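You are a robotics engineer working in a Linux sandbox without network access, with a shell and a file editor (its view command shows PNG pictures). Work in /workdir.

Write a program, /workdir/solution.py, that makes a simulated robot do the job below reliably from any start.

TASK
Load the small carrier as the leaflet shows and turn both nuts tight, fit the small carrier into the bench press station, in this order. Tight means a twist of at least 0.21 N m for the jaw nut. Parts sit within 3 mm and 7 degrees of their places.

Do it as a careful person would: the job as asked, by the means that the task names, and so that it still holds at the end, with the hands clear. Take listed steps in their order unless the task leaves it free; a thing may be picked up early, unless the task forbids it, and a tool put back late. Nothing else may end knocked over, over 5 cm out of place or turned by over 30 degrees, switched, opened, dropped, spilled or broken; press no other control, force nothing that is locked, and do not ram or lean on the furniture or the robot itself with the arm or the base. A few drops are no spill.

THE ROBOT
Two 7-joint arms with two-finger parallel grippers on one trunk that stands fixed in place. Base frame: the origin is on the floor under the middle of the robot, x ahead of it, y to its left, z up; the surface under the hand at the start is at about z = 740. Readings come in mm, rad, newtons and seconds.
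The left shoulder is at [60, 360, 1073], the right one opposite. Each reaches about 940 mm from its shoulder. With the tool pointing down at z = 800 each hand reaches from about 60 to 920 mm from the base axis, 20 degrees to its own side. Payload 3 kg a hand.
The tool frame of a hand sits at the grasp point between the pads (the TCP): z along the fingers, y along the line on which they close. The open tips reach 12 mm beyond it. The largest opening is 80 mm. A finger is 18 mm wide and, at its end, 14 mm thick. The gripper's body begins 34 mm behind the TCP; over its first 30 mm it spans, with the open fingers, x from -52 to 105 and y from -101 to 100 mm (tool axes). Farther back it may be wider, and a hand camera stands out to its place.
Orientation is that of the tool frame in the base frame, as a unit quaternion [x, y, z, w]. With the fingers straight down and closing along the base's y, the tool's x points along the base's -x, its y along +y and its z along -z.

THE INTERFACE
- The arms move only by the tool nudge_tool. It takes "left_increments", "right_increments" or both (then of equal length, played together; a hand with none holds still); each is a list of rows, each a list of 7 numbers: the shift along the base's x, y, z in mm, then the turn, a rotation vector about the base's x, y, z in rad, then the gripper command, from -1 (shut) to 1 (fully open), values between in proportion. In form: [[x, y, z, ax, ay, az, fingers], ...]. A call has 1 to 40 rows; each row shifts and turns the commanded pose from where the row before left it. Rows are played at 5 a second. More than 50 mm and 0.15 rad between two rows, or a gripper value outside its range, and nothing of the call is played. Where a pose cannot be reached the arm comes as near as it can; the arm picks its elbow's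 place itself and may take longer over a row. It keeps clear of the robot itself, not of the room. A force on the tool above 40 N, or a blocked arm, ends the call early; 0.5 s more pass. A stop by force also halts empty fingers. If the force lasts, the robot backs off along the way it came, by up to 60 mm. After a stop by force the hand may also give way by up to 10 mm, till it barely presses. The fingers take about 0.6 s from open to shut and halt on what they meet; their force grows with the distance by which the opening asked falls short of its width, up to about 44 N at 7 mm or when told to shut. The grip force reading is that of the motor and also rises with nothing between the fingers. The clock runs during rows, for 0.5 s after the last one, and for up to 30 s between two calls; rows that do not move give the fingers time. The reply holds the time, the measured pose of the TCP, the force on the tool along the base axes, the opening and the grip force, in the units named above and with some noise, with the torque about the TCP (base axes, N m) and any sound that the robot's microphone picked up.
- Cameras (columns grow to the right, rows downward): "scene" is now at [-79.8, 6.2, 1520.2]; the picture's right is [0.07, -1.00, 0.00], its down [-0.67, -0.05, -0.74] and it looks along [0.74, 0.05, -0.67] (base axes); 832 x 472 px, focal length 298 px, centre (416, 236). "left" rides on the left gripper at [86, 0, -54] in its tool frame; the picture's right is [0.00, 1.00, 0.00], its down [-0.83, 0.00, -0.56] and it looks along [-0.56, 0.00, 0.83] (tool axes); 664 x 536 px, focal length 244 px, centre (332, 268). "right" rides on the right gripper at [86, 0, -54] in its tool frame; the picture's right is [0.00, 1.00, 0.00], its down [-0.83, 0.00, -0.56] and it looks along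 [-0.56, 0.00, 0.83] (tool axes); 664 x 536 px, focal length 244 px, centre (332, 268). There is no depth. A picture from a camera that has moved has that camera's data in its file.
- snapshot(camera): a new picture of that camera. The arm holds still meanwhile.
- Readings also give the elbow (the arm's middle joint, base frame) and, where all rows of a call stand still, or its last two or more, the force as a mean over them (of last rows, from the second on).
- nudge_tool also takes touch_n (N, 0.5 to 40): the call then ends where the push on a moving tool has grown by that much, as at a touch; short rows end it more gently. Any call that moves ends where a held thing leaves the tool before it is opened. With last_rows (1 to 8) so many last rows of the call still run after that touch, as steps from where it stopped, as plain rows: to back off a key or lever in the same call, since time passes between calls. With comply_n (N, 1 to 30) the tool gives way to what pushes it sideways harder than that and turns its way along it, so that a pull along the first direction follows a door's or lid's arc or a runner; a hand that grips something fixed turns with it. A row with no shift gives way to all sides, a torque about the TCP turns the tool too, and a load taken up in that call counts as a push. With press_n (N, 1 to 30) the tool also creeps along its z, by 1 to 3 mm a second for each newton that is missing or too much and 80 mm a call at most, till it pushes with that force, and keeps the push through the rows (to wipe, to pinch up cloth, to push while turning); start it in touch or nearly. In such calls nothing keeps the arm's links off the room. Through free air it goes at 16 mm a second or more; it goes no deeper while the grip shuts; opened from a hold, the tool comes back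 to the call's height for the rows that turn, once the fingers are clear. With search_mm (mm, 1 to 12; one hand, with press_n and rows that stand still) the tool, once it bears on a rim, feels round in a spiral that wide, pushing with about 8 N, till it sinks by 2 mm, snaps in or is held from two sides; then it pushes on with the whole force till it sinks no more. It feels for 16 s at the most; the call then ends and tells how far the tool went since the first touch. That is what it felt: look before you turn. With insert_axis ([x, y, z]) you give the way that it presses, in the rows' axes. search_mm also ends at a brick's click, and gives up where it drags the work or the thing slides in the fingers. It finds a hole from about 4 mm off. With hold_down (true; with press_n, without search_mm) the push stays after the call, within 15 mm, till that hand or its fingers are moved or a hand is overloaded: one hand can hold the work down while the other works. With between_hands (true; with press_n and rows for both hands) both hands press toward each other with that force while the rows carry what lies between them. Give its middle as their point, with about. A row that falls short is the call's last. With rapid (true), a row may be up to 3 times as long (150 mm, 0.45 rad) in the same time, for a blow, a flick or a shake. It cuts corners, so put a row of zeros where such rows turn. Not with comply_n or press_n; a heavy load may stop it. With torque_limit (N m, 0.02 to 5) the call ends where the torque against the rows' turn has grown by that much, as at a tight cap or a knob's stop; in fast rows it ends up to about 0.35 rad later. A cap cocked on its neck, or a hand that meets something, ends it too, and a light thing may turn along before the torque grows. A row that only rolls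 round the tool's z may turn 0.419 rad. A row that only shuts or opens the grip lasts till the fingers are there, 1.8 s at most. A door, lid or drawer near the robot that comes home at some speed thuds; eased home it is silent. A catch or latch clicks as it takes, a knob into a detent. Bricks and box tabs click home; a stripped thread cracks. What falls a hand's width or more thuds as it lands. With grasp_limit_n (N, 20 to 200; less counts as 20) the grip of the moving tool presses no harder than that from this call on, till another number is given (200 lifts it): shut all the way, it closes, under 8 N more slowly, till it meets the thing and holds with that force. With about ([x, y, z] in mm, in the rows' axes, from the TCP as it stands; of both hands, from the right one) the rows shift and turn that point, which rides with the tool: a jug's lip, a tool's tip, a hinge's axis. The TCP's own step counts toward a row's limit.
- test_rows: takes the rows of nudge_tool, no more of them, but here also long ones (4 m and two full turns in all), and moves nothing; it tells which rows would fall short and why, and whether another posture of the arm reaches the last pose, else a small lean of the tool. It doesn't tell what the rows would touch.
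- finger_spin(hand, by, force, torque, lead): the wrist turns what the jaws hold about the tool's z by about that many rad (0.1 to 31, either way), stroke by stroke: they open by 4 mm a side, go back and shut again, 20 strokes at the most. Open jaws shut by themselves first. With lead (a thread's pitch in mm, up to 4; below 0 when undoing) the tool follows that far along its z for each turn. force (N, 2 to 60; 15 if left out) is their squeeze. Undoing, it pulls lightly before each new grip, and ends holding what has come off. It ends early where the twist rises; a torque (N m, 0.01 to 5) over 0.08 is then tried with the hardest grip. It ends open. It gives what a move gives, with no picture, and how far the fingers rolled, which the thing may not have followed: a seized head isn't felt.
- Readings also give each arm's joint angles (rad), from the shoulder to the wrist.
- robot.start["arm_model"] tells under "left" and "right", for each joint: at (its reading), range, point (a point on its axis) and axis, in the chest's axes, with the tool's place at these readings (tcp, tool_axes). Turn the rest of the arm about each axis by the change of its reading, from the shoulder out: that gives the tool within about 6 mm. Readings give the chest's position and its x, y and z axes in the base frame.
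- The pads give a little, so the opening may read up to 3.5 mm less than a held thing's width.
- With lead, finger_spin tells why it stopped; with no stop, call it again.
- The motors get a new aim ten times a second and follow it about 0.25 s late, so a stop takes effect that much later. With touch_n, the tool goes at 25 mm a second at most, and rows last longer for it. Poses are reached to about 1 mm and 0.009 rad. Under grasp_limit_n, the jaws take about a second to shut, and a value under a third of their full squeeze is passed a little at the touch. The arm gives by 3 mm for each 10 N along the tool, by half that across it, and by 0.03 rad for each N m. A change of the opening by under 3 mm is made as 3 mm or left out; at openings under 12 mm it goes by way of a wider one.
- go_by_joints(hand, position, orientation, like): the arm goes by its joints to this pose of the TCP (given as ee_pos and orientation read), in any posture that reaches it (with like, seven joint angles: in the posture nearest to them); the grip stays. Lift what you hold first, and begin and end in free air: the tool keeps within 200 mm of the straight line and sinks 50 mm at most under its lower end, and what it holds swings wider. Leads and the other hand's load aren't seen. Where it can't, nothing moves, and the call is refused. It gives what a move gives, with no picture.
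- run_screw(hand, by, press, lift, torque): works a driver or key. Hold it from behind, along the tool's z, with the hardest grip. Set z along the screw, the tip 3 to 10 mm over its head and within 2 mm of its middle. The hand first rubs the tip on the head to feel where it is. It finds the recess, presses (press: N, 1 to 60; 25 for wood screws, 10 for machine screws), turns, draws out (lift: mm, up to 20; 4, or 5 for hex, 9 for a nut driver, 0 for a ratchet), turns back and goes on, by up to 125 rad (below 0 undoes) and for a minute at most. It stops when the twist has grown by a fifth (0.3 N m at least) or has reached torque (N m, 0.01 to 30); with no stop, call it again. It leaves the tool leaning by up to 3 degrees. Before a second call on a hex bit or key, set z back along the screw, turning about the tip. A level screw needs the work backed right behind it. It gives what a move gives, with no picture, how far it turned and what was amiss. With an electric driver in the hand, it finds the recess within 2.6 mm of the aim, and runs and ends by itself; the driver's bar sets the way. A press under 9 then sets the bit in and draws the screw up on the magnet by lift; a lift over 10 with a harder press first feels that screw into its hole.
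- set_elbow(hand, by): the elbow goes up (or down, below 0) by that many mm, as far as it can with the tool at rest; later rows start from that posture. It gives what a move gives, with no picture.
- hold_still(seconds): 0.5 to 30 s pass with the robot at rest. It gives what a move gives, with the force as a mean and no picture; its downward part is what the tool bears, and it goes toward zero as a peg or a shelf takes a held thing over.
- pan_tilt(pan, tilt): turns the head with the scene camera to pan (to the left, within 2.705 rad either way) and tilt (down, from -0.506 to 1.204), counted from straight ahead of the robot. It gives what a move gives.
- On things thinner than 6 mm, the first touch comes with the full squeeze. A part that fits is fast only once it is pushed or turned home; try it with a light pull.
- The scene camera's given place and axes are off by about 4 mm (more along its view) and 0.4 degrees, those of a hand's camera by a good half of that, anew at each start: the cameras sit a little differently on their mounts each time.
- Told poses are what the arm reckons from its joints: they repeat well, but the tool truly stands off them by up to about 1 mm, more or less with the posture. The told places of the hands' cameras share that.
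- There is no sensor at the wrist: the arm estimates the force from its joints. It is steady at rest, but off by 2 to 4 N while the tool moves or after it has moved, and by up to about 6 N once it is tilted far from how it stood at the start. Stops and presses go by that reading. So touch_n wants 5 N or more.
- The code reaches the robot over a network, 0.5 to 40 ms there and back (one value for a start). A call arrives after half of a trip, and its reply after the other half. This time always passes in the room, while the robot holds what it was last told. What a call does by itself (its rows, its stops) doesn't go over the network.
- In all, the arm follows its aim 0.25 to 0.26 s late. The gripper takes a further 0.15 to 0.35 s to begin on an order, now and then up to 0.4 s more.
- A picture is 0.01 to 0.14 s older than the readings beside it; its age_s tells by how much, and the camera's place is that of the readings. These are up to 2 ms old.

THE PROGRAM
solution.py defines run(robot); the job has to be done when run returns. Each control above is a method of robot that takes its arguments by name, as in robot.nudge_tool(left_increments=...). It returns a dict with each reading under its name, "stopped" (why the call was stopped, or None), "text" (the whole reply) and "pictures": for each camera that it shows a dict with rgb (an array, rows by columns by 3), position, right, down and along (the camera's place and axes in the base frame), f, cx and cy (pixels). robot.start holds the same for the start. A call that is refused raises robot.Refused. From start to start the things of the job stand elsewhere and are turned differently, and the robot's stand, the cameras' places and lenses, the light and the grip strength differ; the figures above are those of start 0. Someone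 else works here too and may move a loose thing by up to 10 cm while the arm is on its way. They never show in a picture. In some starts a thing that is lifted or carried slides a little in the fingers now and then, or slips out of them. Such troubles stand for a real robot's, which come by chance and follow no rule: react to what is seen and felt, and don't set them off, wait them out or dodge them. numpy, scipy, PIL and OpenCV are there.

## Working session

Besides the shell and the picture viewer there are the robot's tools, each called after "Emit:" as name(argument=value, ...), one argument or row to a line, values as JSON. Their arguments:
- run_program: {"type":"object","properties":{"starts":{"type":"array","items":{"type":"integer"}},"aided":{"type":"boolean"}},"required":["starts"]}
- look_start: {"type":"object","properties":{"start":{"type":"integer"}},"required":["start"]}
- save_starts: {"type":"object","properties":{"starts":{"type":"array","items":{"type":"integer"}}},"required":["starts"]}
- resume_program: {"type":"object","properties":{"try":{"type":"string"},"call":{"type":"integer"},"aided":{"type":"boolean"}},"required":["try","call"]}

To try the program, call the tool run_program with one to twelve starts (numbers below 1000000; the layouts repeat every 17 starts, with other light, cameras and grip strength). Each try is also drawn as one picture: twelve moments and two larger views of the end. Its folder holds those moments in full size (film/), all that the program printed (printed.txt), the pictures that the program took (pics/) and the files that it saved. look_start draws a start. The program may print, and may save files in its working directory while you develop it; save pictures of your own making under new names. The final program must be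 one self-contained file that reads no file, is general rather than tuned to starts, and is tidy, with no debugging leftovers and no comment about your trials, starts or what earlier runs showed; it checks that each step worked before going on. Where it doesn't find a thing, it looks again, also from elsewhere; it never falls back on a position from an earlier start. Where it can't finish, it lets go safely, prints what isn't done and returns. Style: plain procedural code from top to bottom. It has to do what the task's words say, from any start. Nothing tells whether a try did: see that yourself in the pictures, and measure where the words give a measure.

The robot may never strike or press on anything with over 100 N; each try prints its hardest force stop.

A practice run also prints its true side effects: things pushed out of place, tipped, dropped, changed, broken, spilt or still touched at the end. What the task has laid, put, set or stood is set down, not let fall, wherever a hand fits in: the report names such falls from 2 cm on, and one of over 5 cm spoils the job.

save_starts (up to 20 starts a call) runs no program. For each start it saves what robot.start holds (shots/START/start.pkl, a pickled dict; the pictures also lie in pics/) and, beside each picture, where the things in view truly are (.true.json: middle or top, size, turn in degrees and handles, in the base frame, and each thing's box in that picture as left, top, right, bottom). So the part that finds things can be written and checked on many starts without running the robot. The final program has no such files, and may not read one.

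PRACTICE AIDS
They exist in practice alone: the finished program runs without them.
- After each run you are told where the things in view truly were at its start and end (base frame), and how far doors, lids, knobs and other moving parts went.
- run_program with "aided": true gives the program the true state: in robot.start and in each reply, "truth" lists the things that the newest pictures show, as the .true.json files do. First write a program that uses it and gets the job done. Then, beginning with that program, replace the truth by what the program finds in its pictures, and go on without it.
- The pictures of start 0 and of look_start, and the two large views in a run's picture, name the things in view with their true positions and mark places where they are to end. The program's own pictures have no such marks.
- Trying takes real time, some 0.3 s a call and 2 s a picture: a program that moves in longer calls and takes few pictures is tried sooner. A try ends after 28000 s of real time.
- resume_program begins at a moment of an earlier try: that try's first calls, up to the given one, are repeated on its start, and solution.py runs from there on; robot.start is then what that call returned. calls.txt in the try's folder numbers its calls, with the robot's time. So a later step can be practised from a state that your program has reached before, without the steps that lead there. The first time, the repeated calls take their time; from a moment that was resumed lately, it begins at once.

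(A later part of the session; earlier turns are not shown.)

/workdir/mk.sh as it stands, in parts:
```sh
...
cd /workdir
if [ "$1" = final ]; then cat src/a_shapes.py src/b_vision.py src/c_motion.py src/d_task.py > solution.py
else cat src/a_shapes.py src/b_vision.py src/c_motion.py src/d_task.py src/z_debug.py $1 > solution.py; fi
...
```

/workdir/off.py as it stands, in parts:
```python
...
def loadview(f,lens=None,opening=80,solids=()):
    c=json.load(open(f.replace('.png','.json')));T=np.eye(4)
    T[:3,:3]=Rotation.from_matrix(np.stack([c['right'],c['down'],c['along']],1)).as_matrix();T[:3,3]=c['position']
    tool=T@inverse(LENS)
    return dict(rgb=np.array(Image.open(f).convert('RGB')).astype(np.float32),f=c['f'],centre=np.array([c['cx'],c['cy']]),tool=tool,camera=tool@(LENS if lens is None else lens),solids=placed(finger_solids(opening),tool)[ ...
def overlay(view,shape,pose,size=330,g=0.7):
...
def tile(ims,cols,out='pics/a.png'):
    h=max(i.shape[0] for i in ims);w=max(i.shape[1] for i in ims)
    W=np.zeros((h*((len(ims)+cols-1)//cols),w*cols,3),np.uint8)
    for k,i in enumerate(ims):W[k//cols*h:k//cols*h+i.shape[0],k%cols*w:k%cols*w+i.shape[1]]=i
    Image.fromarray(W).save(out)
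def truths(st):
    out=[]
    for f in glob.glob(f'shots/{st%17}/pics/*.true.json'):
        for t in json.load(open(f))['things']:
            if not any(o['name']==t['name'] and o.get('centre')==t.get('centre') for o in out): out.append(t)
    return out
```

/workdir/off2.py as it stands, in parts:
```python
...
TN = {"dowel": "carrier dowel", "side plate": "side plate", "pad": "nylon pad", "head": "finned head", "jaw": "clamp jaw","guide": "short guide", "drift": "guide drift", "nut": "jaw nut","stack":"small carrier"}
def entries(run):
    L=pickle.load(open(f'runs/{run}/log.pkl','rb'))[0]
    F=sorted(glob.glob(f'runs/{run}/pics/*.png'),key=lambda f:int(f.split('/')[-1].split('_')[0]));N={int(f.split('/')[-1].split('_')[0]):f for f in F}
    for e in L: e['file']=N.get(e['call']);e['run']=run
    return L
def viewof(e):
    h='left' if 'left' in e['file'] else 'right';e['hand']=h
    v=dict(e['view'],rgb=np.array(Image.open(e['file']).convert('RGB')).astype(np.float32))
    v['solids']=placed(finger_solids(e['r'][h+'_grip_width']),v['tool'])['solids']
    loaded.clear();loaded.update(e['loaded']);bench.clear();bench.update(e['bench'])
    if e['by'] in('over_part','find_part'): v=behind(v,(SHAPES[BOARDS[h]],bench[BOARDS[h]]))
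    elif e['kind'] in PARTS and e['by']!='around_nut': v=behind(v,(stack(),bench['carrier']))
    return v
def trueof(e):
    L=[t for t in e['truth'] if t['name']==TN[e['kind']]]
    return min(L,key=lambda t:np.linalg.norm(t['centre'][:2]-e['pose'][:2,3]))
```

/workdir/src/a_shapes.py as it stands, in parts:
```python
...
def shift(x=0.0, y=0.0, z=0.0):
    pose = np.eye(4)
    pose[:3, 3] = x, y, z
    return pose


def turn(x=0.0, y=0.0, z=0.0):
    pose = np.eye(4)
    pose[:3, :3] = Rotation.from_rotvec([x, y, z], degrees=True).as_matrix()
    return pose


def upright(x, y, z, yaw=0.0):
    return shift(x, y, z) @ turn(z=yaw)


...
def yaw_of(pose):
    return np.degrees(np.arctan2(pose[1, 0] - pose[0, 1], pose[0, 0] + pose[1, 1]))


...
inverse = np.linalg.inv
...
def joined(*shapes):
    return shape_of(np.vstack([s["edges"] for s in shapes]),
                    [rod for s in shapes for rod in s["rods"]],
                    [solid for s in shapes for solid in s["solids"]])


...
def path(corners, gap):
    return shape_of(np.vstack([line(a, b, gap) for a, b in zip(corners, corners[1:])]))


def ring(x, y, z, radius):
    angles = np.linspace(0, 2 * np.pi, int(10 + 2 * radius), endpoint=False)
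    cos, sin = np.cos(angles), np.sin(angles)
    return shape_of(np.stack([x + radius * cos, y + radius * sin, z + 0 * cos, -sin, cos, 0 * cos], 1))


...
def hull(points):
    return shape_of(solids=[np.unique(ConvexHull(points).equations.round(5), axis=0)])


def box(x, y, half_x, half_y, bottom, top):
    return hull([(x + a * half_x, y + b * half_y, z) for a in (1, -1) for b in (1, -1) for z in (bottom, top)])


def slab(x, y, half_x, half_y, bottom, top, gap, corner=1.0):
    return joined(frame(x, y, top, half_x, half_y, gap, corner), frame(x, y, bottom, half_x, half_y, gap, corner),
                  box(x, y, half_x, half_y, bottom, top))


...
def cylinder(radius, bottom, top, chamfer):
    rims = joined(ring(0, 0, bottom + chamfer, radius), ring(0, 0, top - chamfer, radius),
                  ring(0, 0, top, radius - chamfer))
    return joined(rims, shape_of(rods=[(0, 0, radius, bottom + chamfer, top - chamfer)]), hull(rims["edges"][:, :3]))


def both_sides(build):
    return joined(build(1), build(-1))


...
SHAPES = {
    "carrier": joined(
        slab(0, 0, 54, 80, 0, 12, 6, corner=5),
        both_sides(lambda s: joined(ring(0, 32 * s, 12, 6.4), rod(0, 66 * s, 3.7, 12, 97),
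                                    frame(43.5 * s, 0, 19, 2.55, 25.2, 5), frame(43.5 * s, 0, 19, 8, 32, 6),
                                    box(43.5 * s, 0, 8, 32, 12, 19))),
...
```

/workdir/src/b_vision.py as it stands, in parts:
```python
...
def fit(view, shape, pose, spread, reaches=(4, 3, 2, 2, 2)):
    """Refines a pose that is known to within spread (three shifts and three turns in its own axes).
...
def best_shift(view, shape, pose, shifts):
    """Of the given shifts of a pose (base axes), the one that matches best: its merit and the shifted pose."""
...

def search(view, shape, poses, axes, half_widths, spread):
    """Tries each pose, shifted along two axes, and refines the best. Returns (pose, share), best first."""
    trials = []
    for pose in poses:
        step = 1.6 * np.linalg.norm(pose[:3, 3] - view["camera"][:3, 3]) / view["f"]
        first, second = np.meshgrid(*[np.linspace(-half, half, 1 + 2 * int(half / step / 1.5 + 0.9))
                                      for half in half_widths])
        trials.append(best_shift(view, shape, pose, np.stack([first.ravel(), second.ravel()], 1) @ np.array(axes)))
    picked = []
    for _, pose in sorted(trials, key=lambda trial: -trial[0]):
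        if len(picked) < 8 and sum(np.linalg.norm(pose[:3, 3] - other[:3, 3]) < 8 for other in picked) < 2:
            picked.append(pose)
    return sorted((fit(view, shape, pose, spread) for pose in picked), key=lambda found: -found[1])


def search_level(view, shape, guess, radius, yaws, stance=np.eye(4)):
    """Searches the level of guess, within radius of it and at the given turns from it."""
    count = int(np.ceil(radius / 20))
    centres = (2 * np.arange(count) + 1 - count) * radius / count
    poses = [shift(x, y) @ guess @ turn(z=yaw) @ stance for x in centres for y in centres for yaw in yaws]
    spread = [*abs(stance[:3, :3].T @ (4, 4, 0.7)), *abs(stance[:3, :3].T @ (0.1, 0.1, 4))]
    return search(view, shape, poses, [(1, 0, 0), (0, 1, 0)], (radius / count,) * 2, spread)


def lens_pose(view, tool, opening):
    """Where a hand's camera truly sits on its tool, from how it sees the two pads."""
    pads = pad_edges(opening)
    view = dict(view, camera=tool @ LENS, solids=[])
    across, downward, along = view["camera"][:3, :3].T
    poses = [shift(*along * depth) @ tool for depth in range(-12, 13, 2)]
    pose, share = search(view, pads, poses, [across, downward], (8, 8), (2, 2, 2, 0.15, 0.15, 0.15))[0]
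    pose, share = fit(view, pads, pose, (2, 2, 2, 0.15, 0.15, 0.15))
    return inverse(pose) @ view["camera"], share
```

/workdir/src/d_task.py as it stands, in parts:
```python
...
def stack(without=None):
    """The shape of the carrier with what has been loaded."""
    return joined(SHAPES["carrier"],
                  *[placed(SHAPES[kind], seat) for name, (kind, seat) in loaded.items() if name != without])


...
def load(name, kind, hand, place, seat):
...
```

View /workdir/pics/a.png

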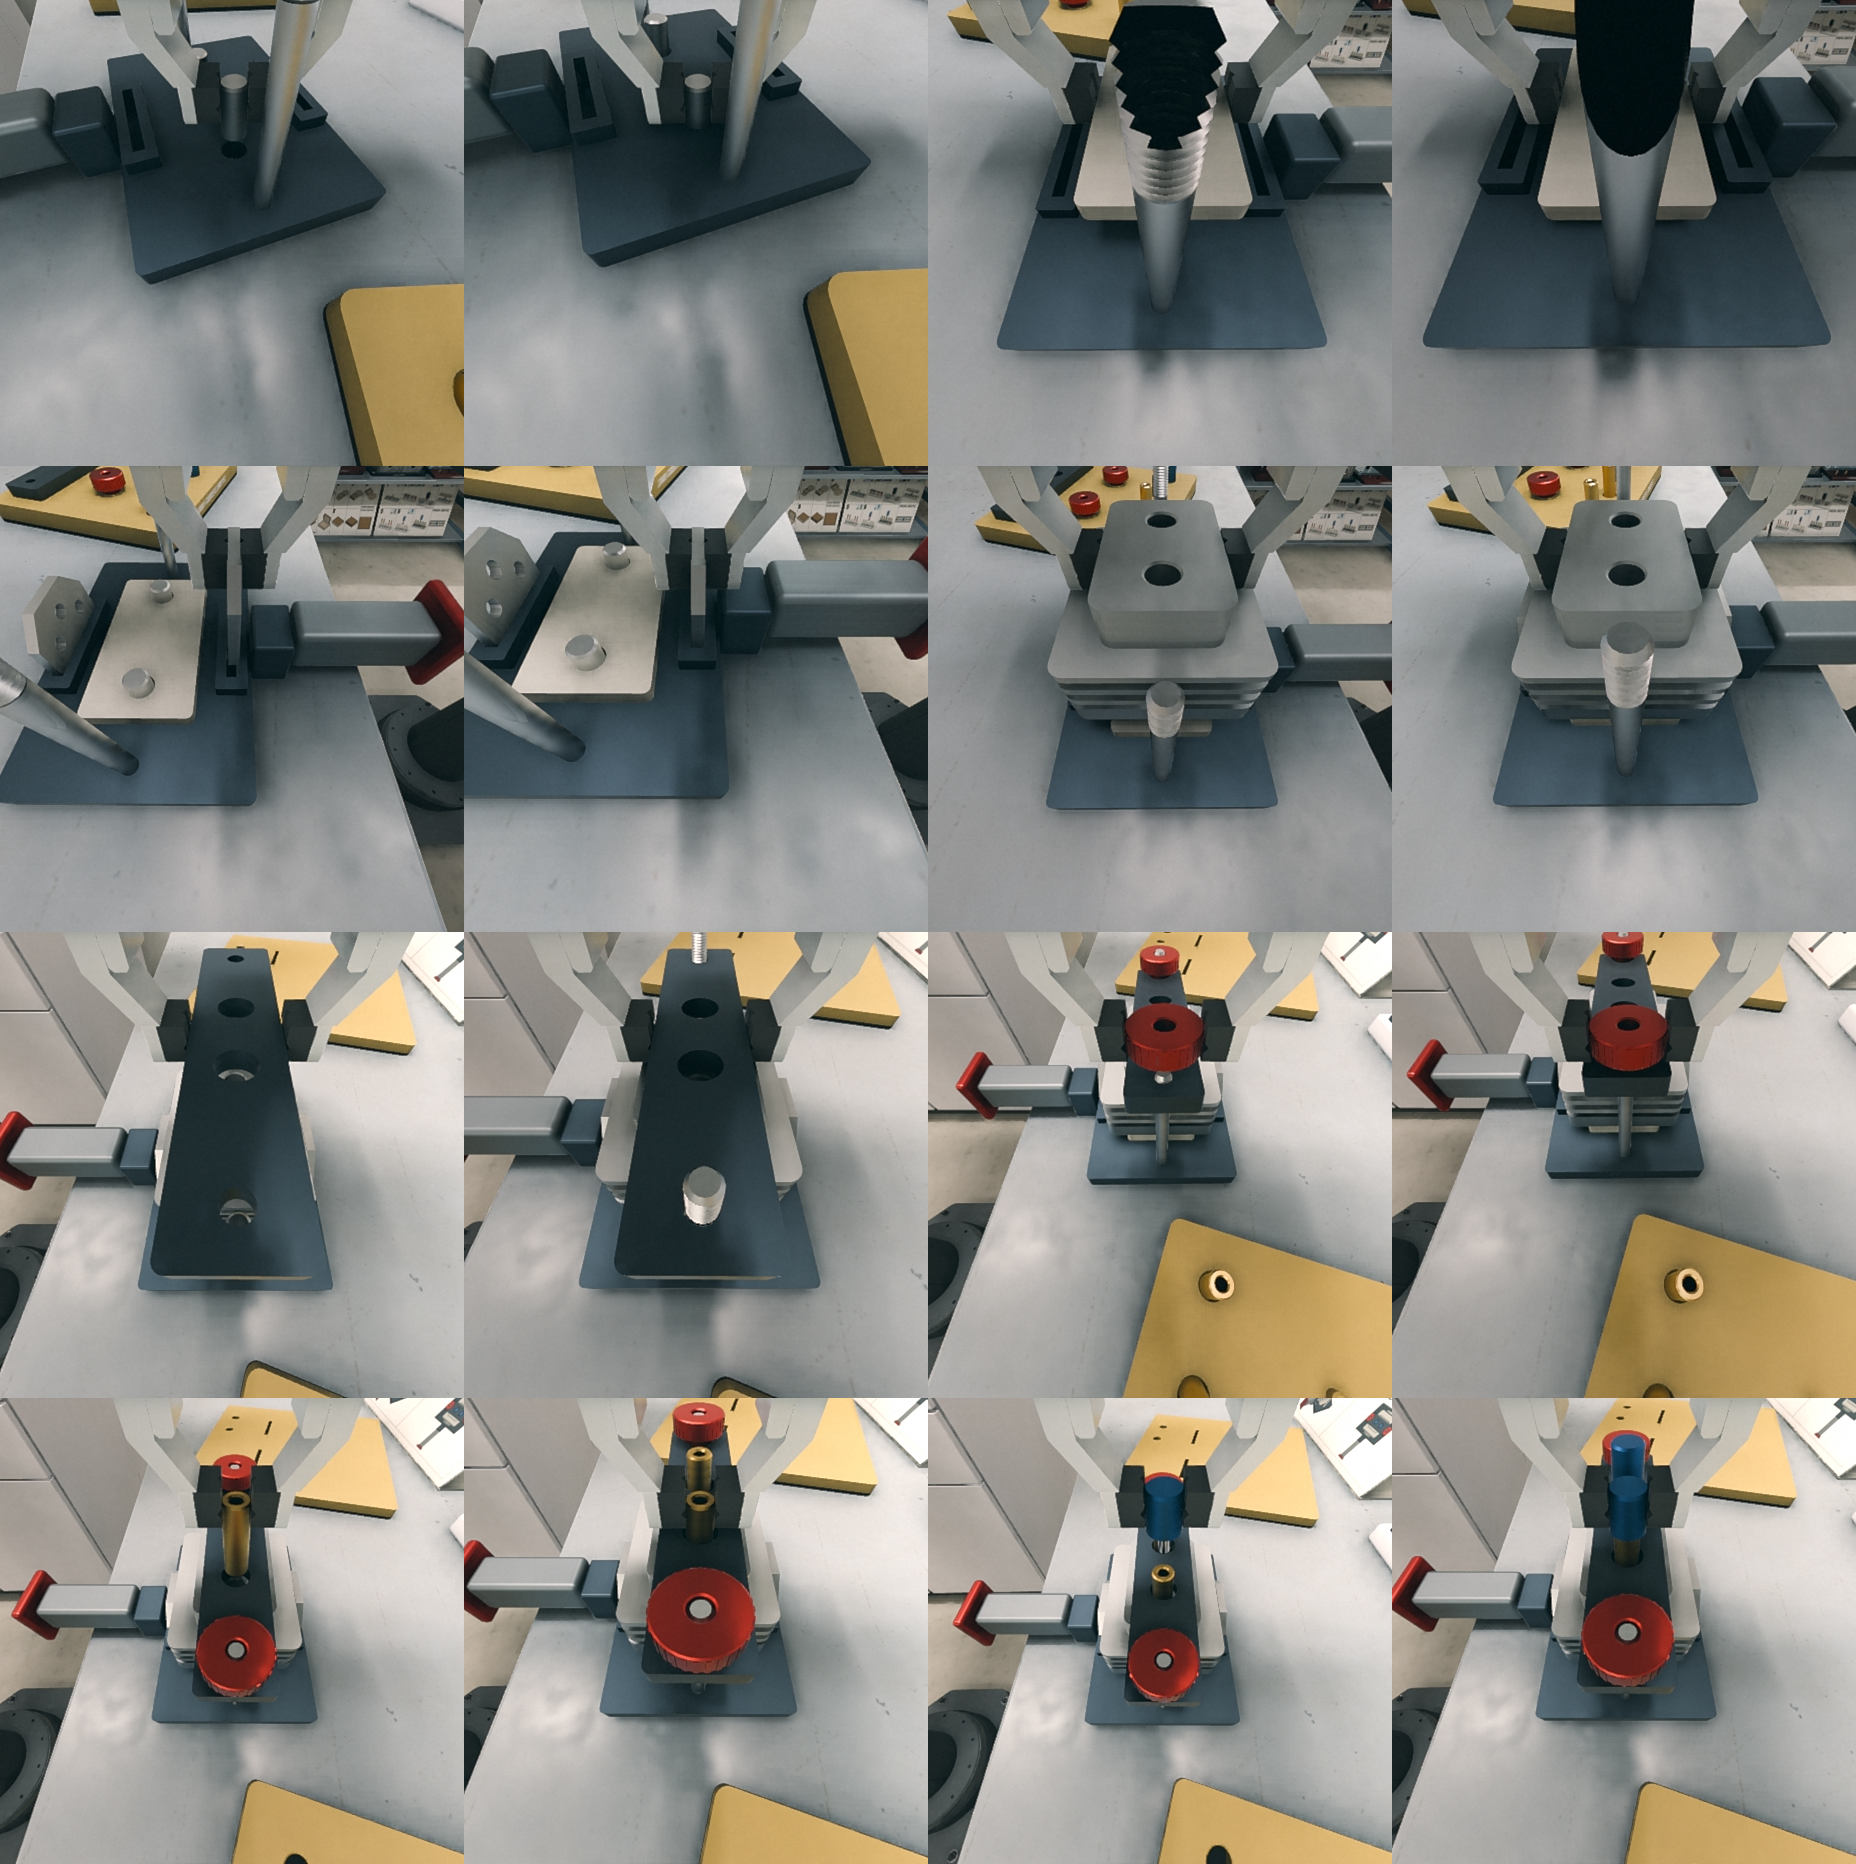

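```bash
cd /workdir && head -14 runs/017_start2/calls.txt | cut -c1-100; python - <<'EOF'
s=open('off2.py').read()
s=s.replace("N={int(f.split('/')[-1].split('_')[0]):f for f in F}","N={int(f.split('/')[-1].split('_')[0])-k:f for k,f in enumerate(f for f in F if '/000_' not in f)}")
open('off2.py','w').write(s)
from off2 import *
ims=[]
for run in ('017_start2','017_start8'):
    for e in entries(run):
        if e['kind']=='head': ims.append(overlay(viewof(e),SHAPES['head'],e['pose'],520,g=0.9));print(e['file'],e['call'])
tile(ims,3)
EOF
```

```text
1 1.4 s nudge_tool
2 2.4 s hold_still
3 2.4 s snapshot
4 6.1 s nudge_tool
5 7.6 s nudge_tool
6 8.6 s hold_still
7 8.6 s snapshot
8 12.3 s nudge_tool
9 13.3 s hold_still
10 13.3 s snapshot
11 15.5 s nudge_tool
12 16.5 s hold_still
13 16.5 s snapshot
14 20.8 s nudge_toolTraceback (most recent call last):
  File "<stdin>", line 8, in <module>
  File "/workdir/off2.py", line 10, in viewof
    h='left' if 'left' in e['file'] else 'right';e['hand']=h
                ^^^^^^^^^^^^^^^^^^^
TypeError: argument of type 'NoneType' is not iterable
```

```bash
cd /workdir && ls runs/017_start2/pics/*.png | cut -d/ -f4 | head -30 | tr '\n' ' '; python - <<'EOF'
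s=open('off2.py').read()
s=s.replace("""N={int(f.split('/')[-1].split('_')[0])-k:f for k,f in enumerate(f for f in F if '/000_' not in f)}""","""C=[int(l.split()[0]) for l in open(f'runs/{run}/calls.txt') if 'snapshot' in l];F=[f for f in F if '/000_' not in f];N=dict(zip(C[::-1],F[::-1]))""")
open('off2.py','w').write(s)
from off2 import *
ims=[]
for run in ('017_start2','017_start8'):
    for e in entries(run):
        if e['kind']=='head': ims.append(overlay(viewof(e),SHAPES['head'],e['pose'],520,g=0.9));print(e['file'],e['call'])
tile(ims,3)
EOF
```

```text
000_left.png 000_right.png 000_scene.png 003_right.png 008_left.png 012_left.png 015_left.png 019_left.png 033_left.png 038_left.png 049_left.png 059_left.png 063_left.png 071_left.png 080_left.png 084_left.png 094_left.png 102_left.png 105_left.png 114_left.png 123_left.png 127_left.png 137_left.png 144_left.png 147_left.png 157_left.png 166_left.png 171_right.png 181_right.png 188_right.png runs/017_start2/pics/147_left.png 123
runs/017_start2/pics/157_left.png 132
runs/017_start2/pics/166_left.png 140
runs/017_start8/pics/150_left.png 126
runs/017_start8/pics/161_left.png 135
runs/017_start8/pics/169_left.png 143
```

View /workdir/pics/a.png

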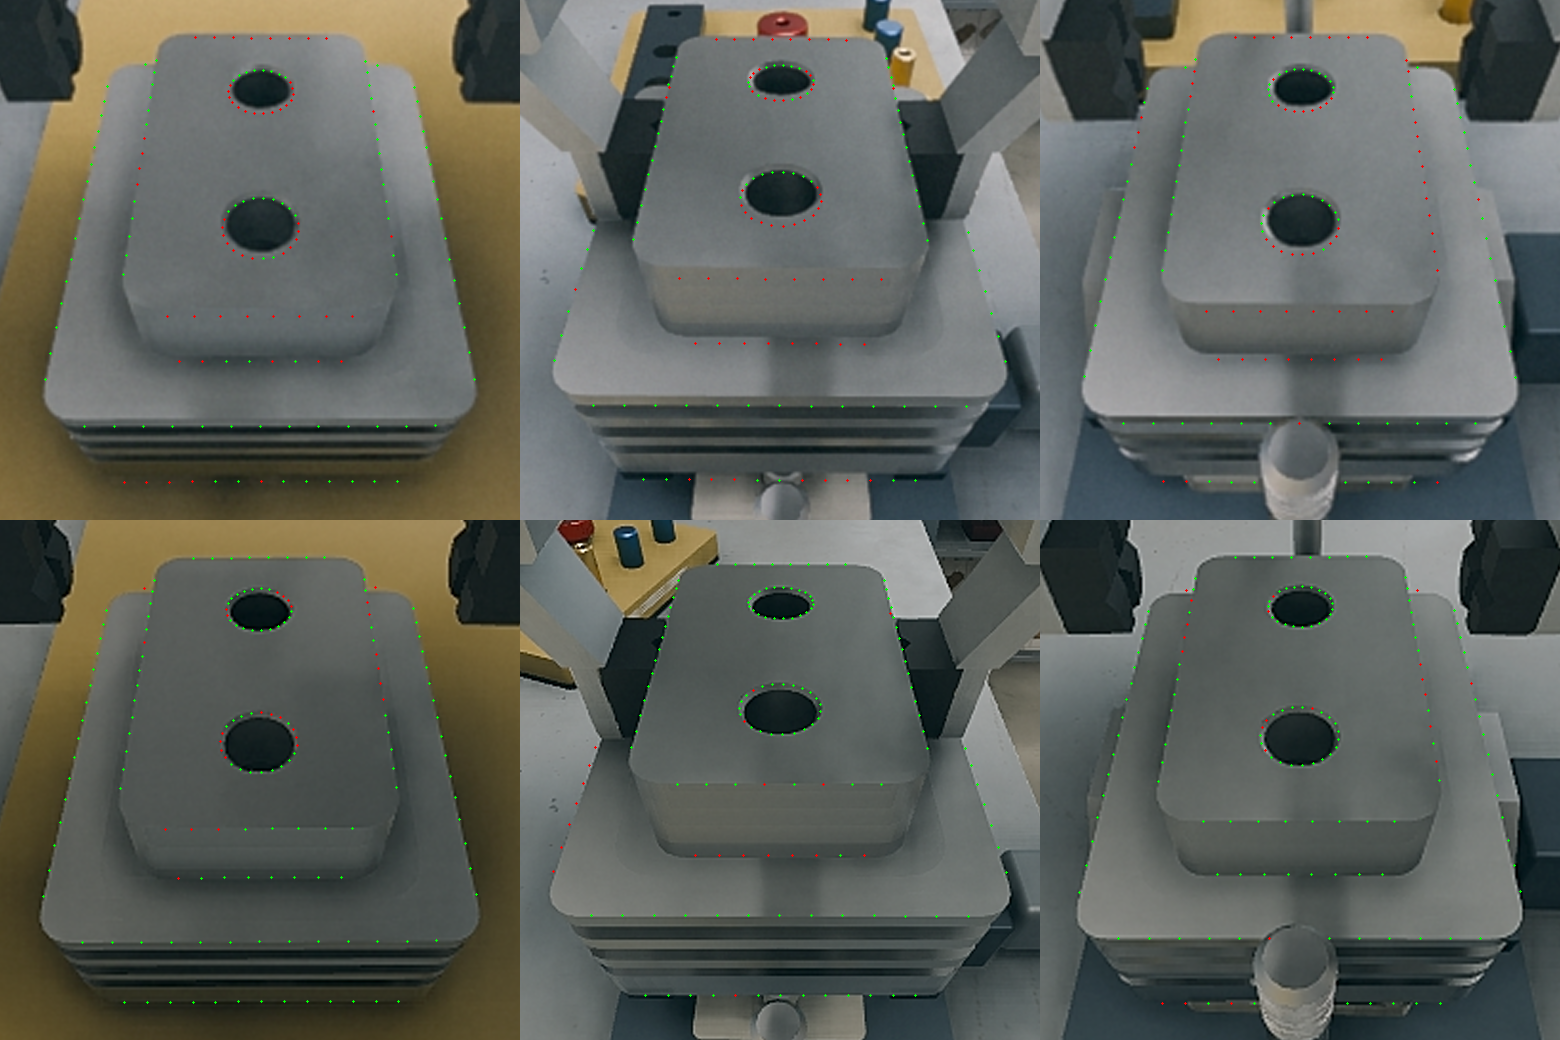

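```bash
cd /workdir && python - <<'EOF'
s=open('src/b_vision.py').read()
a=s.index('def search(view');b=s.index('def lens_pose')
s=s[:a]+'''def search(view, shape, poses, axes, half_widths, spread):
    """Tries each pose, shifted along two axes, and refines the likeliest. Returns the best pose and its share."""
    def pixel_size(pose):
        return np.linalg.norm(pose[:3, 3] - view["camera"][:3, 3]) / view["f"]

    axes, trials, starts = np.array(axes, float), [], []
    for pose in poses:
        first, second = np.meshgrid(*[np.linspace(-half, half, 1 + 2 * int(half / pixel_size(pose) / 2.4 + 0.9))
                                      for half in half_widths])
        trials.append(best_shift(view, shape, pose, np.stack([first.ravel(), second.ravel()], 1) @ axes))
    for _, pose in sorted(trials, key=lambda trial: -trial[0]):
        if len(starts) < 10 and sum(np.linalg.norm(pose[:3, 3] - other[:3, 3]) < 8 for other in starts) < 2:
            starts.append(pose)
    best = max(starts, key=lambda start: fit(view, shape, start, spread)[1])
    starts = [best] + [shift(*axis * pixels * pixel_size(best)) @ best for axis in axes for pixels in (-5, -2.5, 2.5, 5)]
    return max((fit(view, shape, start, spread) for start in starts), key=lambda found: found[1])


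def search_level(view, shape, guess, radius, yaws, stance=np.eye(4)):
    """Searches the level of guess, within radius of it and at the given turns from it."""
    count = int(np.ceil(radius / 25))
    centres = (2 * np.arange(count) + 1 - count) * radius / count
    poses = [shift(x, y) @ guess @ turn(z=yaw) @ stance for x in centres for y in centres for yaw in yaws]
    height = 0.002 * np.linalg.norm(guess[:3, 3] - view["camera"][:3, 3])
    spread = [*abs(stance[:3, :3].T @ (4, 4, height)), *abs(stance[:3, :3].T @ (0.1, 0.1, 4))]
    return search(view, shape, poses, [(1, 0, 0), (0, 1, 0)], (radius / count,) * 2, spread)


'''+s[b:]
s=s.replace('(2, 2, 2, 0.15, 0.15, 0.15))[0]','(2, 2, 2, 0.15, 0.15, 0.15))').replace("axis * pixels * pixel_size(best)) @ best for axis in axes for pixels in","axis * by * pixel_size(best)) @ best for axis in axes for by in")
open('src/b_vision.py','w').write(s)
EOF
cat > t7.py <<'EOF'
from off2 import *
L=pickle.load(open('lens.pkl','rb'))
NAMES={v:k for k,v in TN.items() if k!='stack'}
D={}
for st in (0,1,3,4,5,6,7,9,10,11,12):
    d=f'runs/006_start{st}/pics/'
    TT=[t for t in truths(st) if t['name'] in NAMES]
    for f in sorted(glob.glob(d+'*t.png')):
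        if int(f.split('/')[-1][:3])<14: continue
        h='left' if 'left' in f else 'right'
        v=loadview(f,L[st,h]);tool=v['tool']
        t=min(TT,key=lambda t:np.linalg.norm(t['centre'][:2]-tool[:2,3]))
        if np.linalg.norm(t['centre'][:2]-tool[:2,3])>15: continue
        n=NAMES[t['name']]
        if n not in('head','nut','side plate'): continue
        v['solids']+=box(*t['centre'][:2],100,100,740,754 if h=='left' else 758)['solids']
        g=upright(*t['centre'][:2],t['foot_top_z'][0],t['yaw']+90)
        p,s=search_level(v,SHAPES[n],g,8,[0]);p[2,3]=g[2,3];v.pop('maps')
        D.setdefault(n,[]).append((v,p,g,'old'))
for run in ('017_start1','017_start2','017_start8'):
    for e in entries(run):
        n=e['kind']
        if n in('head','nut','side plate') and e['by'] in('over_part','seen_in_hand','load'):
            v=viewof(e);t=trueof(e);g=upright(*t['centre'][:2],t['centre'][2]*0+np.mean(t['foot_top_z'])-t['size'][2]/2,yaw_of(e['pose']))
            p,s=search_level(v,SHAPES[n],g,4,[0]);p[2,3]=g[2,3];v.pop('maps')
            D[n].append((v,p,g,e['by']))
B={'nut':(lambda r,b,t,c,h,hz:joined(cylinder(r,b,t,c),ring(0,0,hz,h)),[14.9,6,15,.2,4.3,15]),
 'head':(lambda a,b,z,c,d,h,hz,z0:joined(slab(0,0,a,b,z0,z,5,corner=6),slab(0,0,c,d,z,54,4,corner=6),both_sides(lambda s:ring(0,18*s,hz,h))),[38.8,48,37,23,36,6.4,53.7,1]),
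 'side plate':(lambda t,a,b,c,hh:(lambda O:joined(both_sides(lambda s: joined(path([(t * s, y, z) for y, z in O], 3),path([(-2, a * s, b), (2, a * s, b)], 1),path([(-2, c * s, hh), (2, c * s, hh)], 1))),hull([(x, y, z) for x in (t, -t) for y, z in O])))([(-a, 0), (a, 0), (a, b), (c, hh), (-c, hh), (-a, b), (-a, 0)]),[2.7,25,34,13,46])}
for n,(b,x) in B.items():
    def ev(x,full=False,sz=.25):
        S=b(*x);R=[fit(v,S,p,(4,4,sz,.1,.1,4),(3,2,2)) for v,p,g,_ in D[n]]
        if full: return R
        return np.mean([r[1] for r in R])
    x=np.array(x,float);best=ev(x);b0=best
    for step in (0,0.4,0.2):
      for it in range(2 if step else 0):
        for i in range(len(x)):
            for s in (1,-1):
                while True:
                    y=x.copy();y[i]+=s*step
                    try:e=ev(y)
                    except Exception: break
                    if e>best+0.003:best=e;x=y
                    else:break
      if step==0.4: continue
      print(n,x,round(b0,3),round(best,3))
      for sz in (.25,3):
        R=ev(x,True,sz)
        for by in ('old','over_part','seen_in_hand','load'):
            E=np.array([[*((inverse(d[0]['tool'])@r[0])[:3,3]-(inverse(d[0]['tool'])@d[2])[:3,3]),r[1]] for r,d in zip(R,D[n]) if d[3]==by]);print('   ',sz,by,E.mean(0),E.std(0)[:3],E[:,3].min().round(2),flush=True)
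EOF
python t7.py
```

```text
nut [14.9  6.  15.   0.2  4.3 15. ] 0.915 0.915
    0.25 old [ 1.47 -0.14 -0.07  0.92] [0.88 0.93 0.19] 0.89
    0.25 over_part [ 1.06 -0.01 -0.39  0.96] [0.21 0.32 0.06] 0.96
    0.25 seen_in_hand [ 0.85 -0.07 -0.18  0.82] [0.14 0.46 0.06] 0.76
    0.25 load [ 0.67 -0.02 -0.48  0.9 ] [0.23 0.3  0.05] 0.87
    3 old [ 1.59 -0.14 -0.19  0.92] [0.71 0.92 0.47] 0.89
    3 over_part [ 1.64  0.   -0.99  0.98] [0.29 0.33 0.17] 0.97
    3 seen_in_hand [ 1.04 -0.06 -0.31  0.83] [0.17 0.46 0.13] 0.78
    3 load [ 1.48 -0.03 -1.35  0.93] [0.35 0.31 0.2 ] 0.89
nut [14.9  6.  15.   0.   4.3 15. ] 0.915 0.918
    0.25 old [ 1.26 -0.15  0.16  0.93] [0.89 0.92 0.21] 0.9
    0.25 over_part [ 0.85 -0.01 -0.12  0.97] [0.23 0.33 0.07] 0.97
    0.25 seen_in_hand [ 0.51 -0.07  0.06  0.83] [0.17 0.45 0.1 ] 0.78
    0.25 load [ 0.45 -0.03 -0.26  0.91] [0.28 0.28 0.09] 0.88
    3 old [ 1.05 -0.15  0.37  0.92] [0.75 0.93 0.5 ] 0.89
    3 over_part [ 1.04 -0.01 -0.32  0.97] [0.31 0.33 0.17] 0.97
    3 seen_in_hand [ 0.46 -0.07  0.09  0.83] [0.23 0.45 0.16] 0.78
    3 load [ 0.86 -0.04 -0.7   0.94] [0.41 0.29 0.24] 0.9
head [38.8 48.  37.  23.  36.   6.4 53.7  1. ] 0.807 0.807
    0.25 old [ 0.45  0.04 -0.01  0.79] [0.62 0.52 0.33] 0.72
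    0.25 over_part [-0.07  0.56 -0.09  0.88] [0.57 0.2  0.07] 0.85
    0.25 seen_in_hand [-0.01  0.12 -0.18  0.76] [0.7  0.08 0.06] 0.68
    0.25 load [ 0.29  0.09 -0.12  0.84] [0.19 0.34 0.04] 0.82
    3 old [ 0.44  0.03 -0.02  0.79] [0.64 0.52 0.44] 0.72
    3 over_part [-0.05  0.56 -0.12  0.88] [0.57 0.2  0.09] 0.85
    3 seen_in_hand [ 0.01  0.12 -0.21  0.76] [0.69 0.08 0.07] 0.69
    3 load [ 0.32  0.09 -0.17  0.84] [0.2  0.34 0.06] 0.82
head [38.8 48.  36.6 23.  35.8  6.  53.7  1. ] 0.807 0.876
    0.25 old [ 0.5   0.03 -0.1   0.86] [0.62 0.52 0.4 ] 0.8
    0.25 over_part [-0.02  0.56 -0.17  0.91] [0.54 0.2  0.04] 0.88
    0.25 seen_in_hand [-0.06  0.13 -0.22  0.91] [0.58 0.08 0.25] 0.89
    0.25 load [ 0.33  0.1  -0.18  0.87] [0.19 0.32 0.08] 0.85
    3 old [ 0.52  0.03 -0.14  0.86] [0.63 0.52 0.49] 0.8
    3 over_part [ 0.01  0.56 -0.22  0.91] [0.55 0.2  0.06] 0.87
    3 seen_in_hand [-0.04  0.13 -0.26  0.92] [0.56 0.08 0.29] 0.89
    3 load [ 0.36  0.1  -0.23  0.87] [0.2  0.32 0.1 ] 0.85
side plate [ 2.7 25.  34.  13.  46. ] 0.942 0.942
    0.25 old [-0.09  0.12 -0.03  0.95] [0.57 0.54 0.05] 0.88
    0.25 over_part [-0.3   0.27  0.01  0.92] [0.27 0.36 0.02] 0.89
    0.25 seen_in_hand [-0.66 -0.08 -0.    0.93] [0.64 0.3  0.06] 0.9
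    0.25 load [-0.39  0.01 -0.02  0.95] [0.2  0.31 0.04] 0.9
    3 old [ 0.14  0.12 -0.31  0.95] [0.57 0.53 0.43] 0.89
    3 over_part [-0.34  0.27  0.05  0.92] [0.33 0.36 0.15] 0.9
    3 seen_in_hand [-0.75 -0.08  0.02  0.93] [0.81 0.3  0.45] 0.88
    3 load [-0.21  0.   -0.24  0.95] [0.38 0.3  0.35] 0.91
side plate [ 2.7 25.  34.  13.  46. ] 0.942 0.942
    0.25 old [-0.09  0.12 -0.03  0.95] [0.57 0.54 0.05] 0.88
    0.25 over_part [-0.3   0.27  0.01  0.92] [0.27 0.36 0.02] 0.89
    0.25 seen_in_hand [-0.66 -0.08 -0.    0.93] [0.64 0.3  0.06] 0.9
    0.25 load [-0.39  0.01 -0.02  0.95] [0.2  0.31 0.04] 0.9
    3 old [ 0.14  0.12 -0.31  0.95] [0.57 0.53 0.43] 0.89
    3 over_part [-0.34  0.27  0.05  0.92] [0.33 0.36 0.15] 0.9
    3 seen_in_hand [-0.75 -0.08  0.02  0.93] [0.81 0.3  0.45] 0.88
    3 load [-0.21  0.   -0.24  0.95] [0.38 0.3  0.35] 0.91
```

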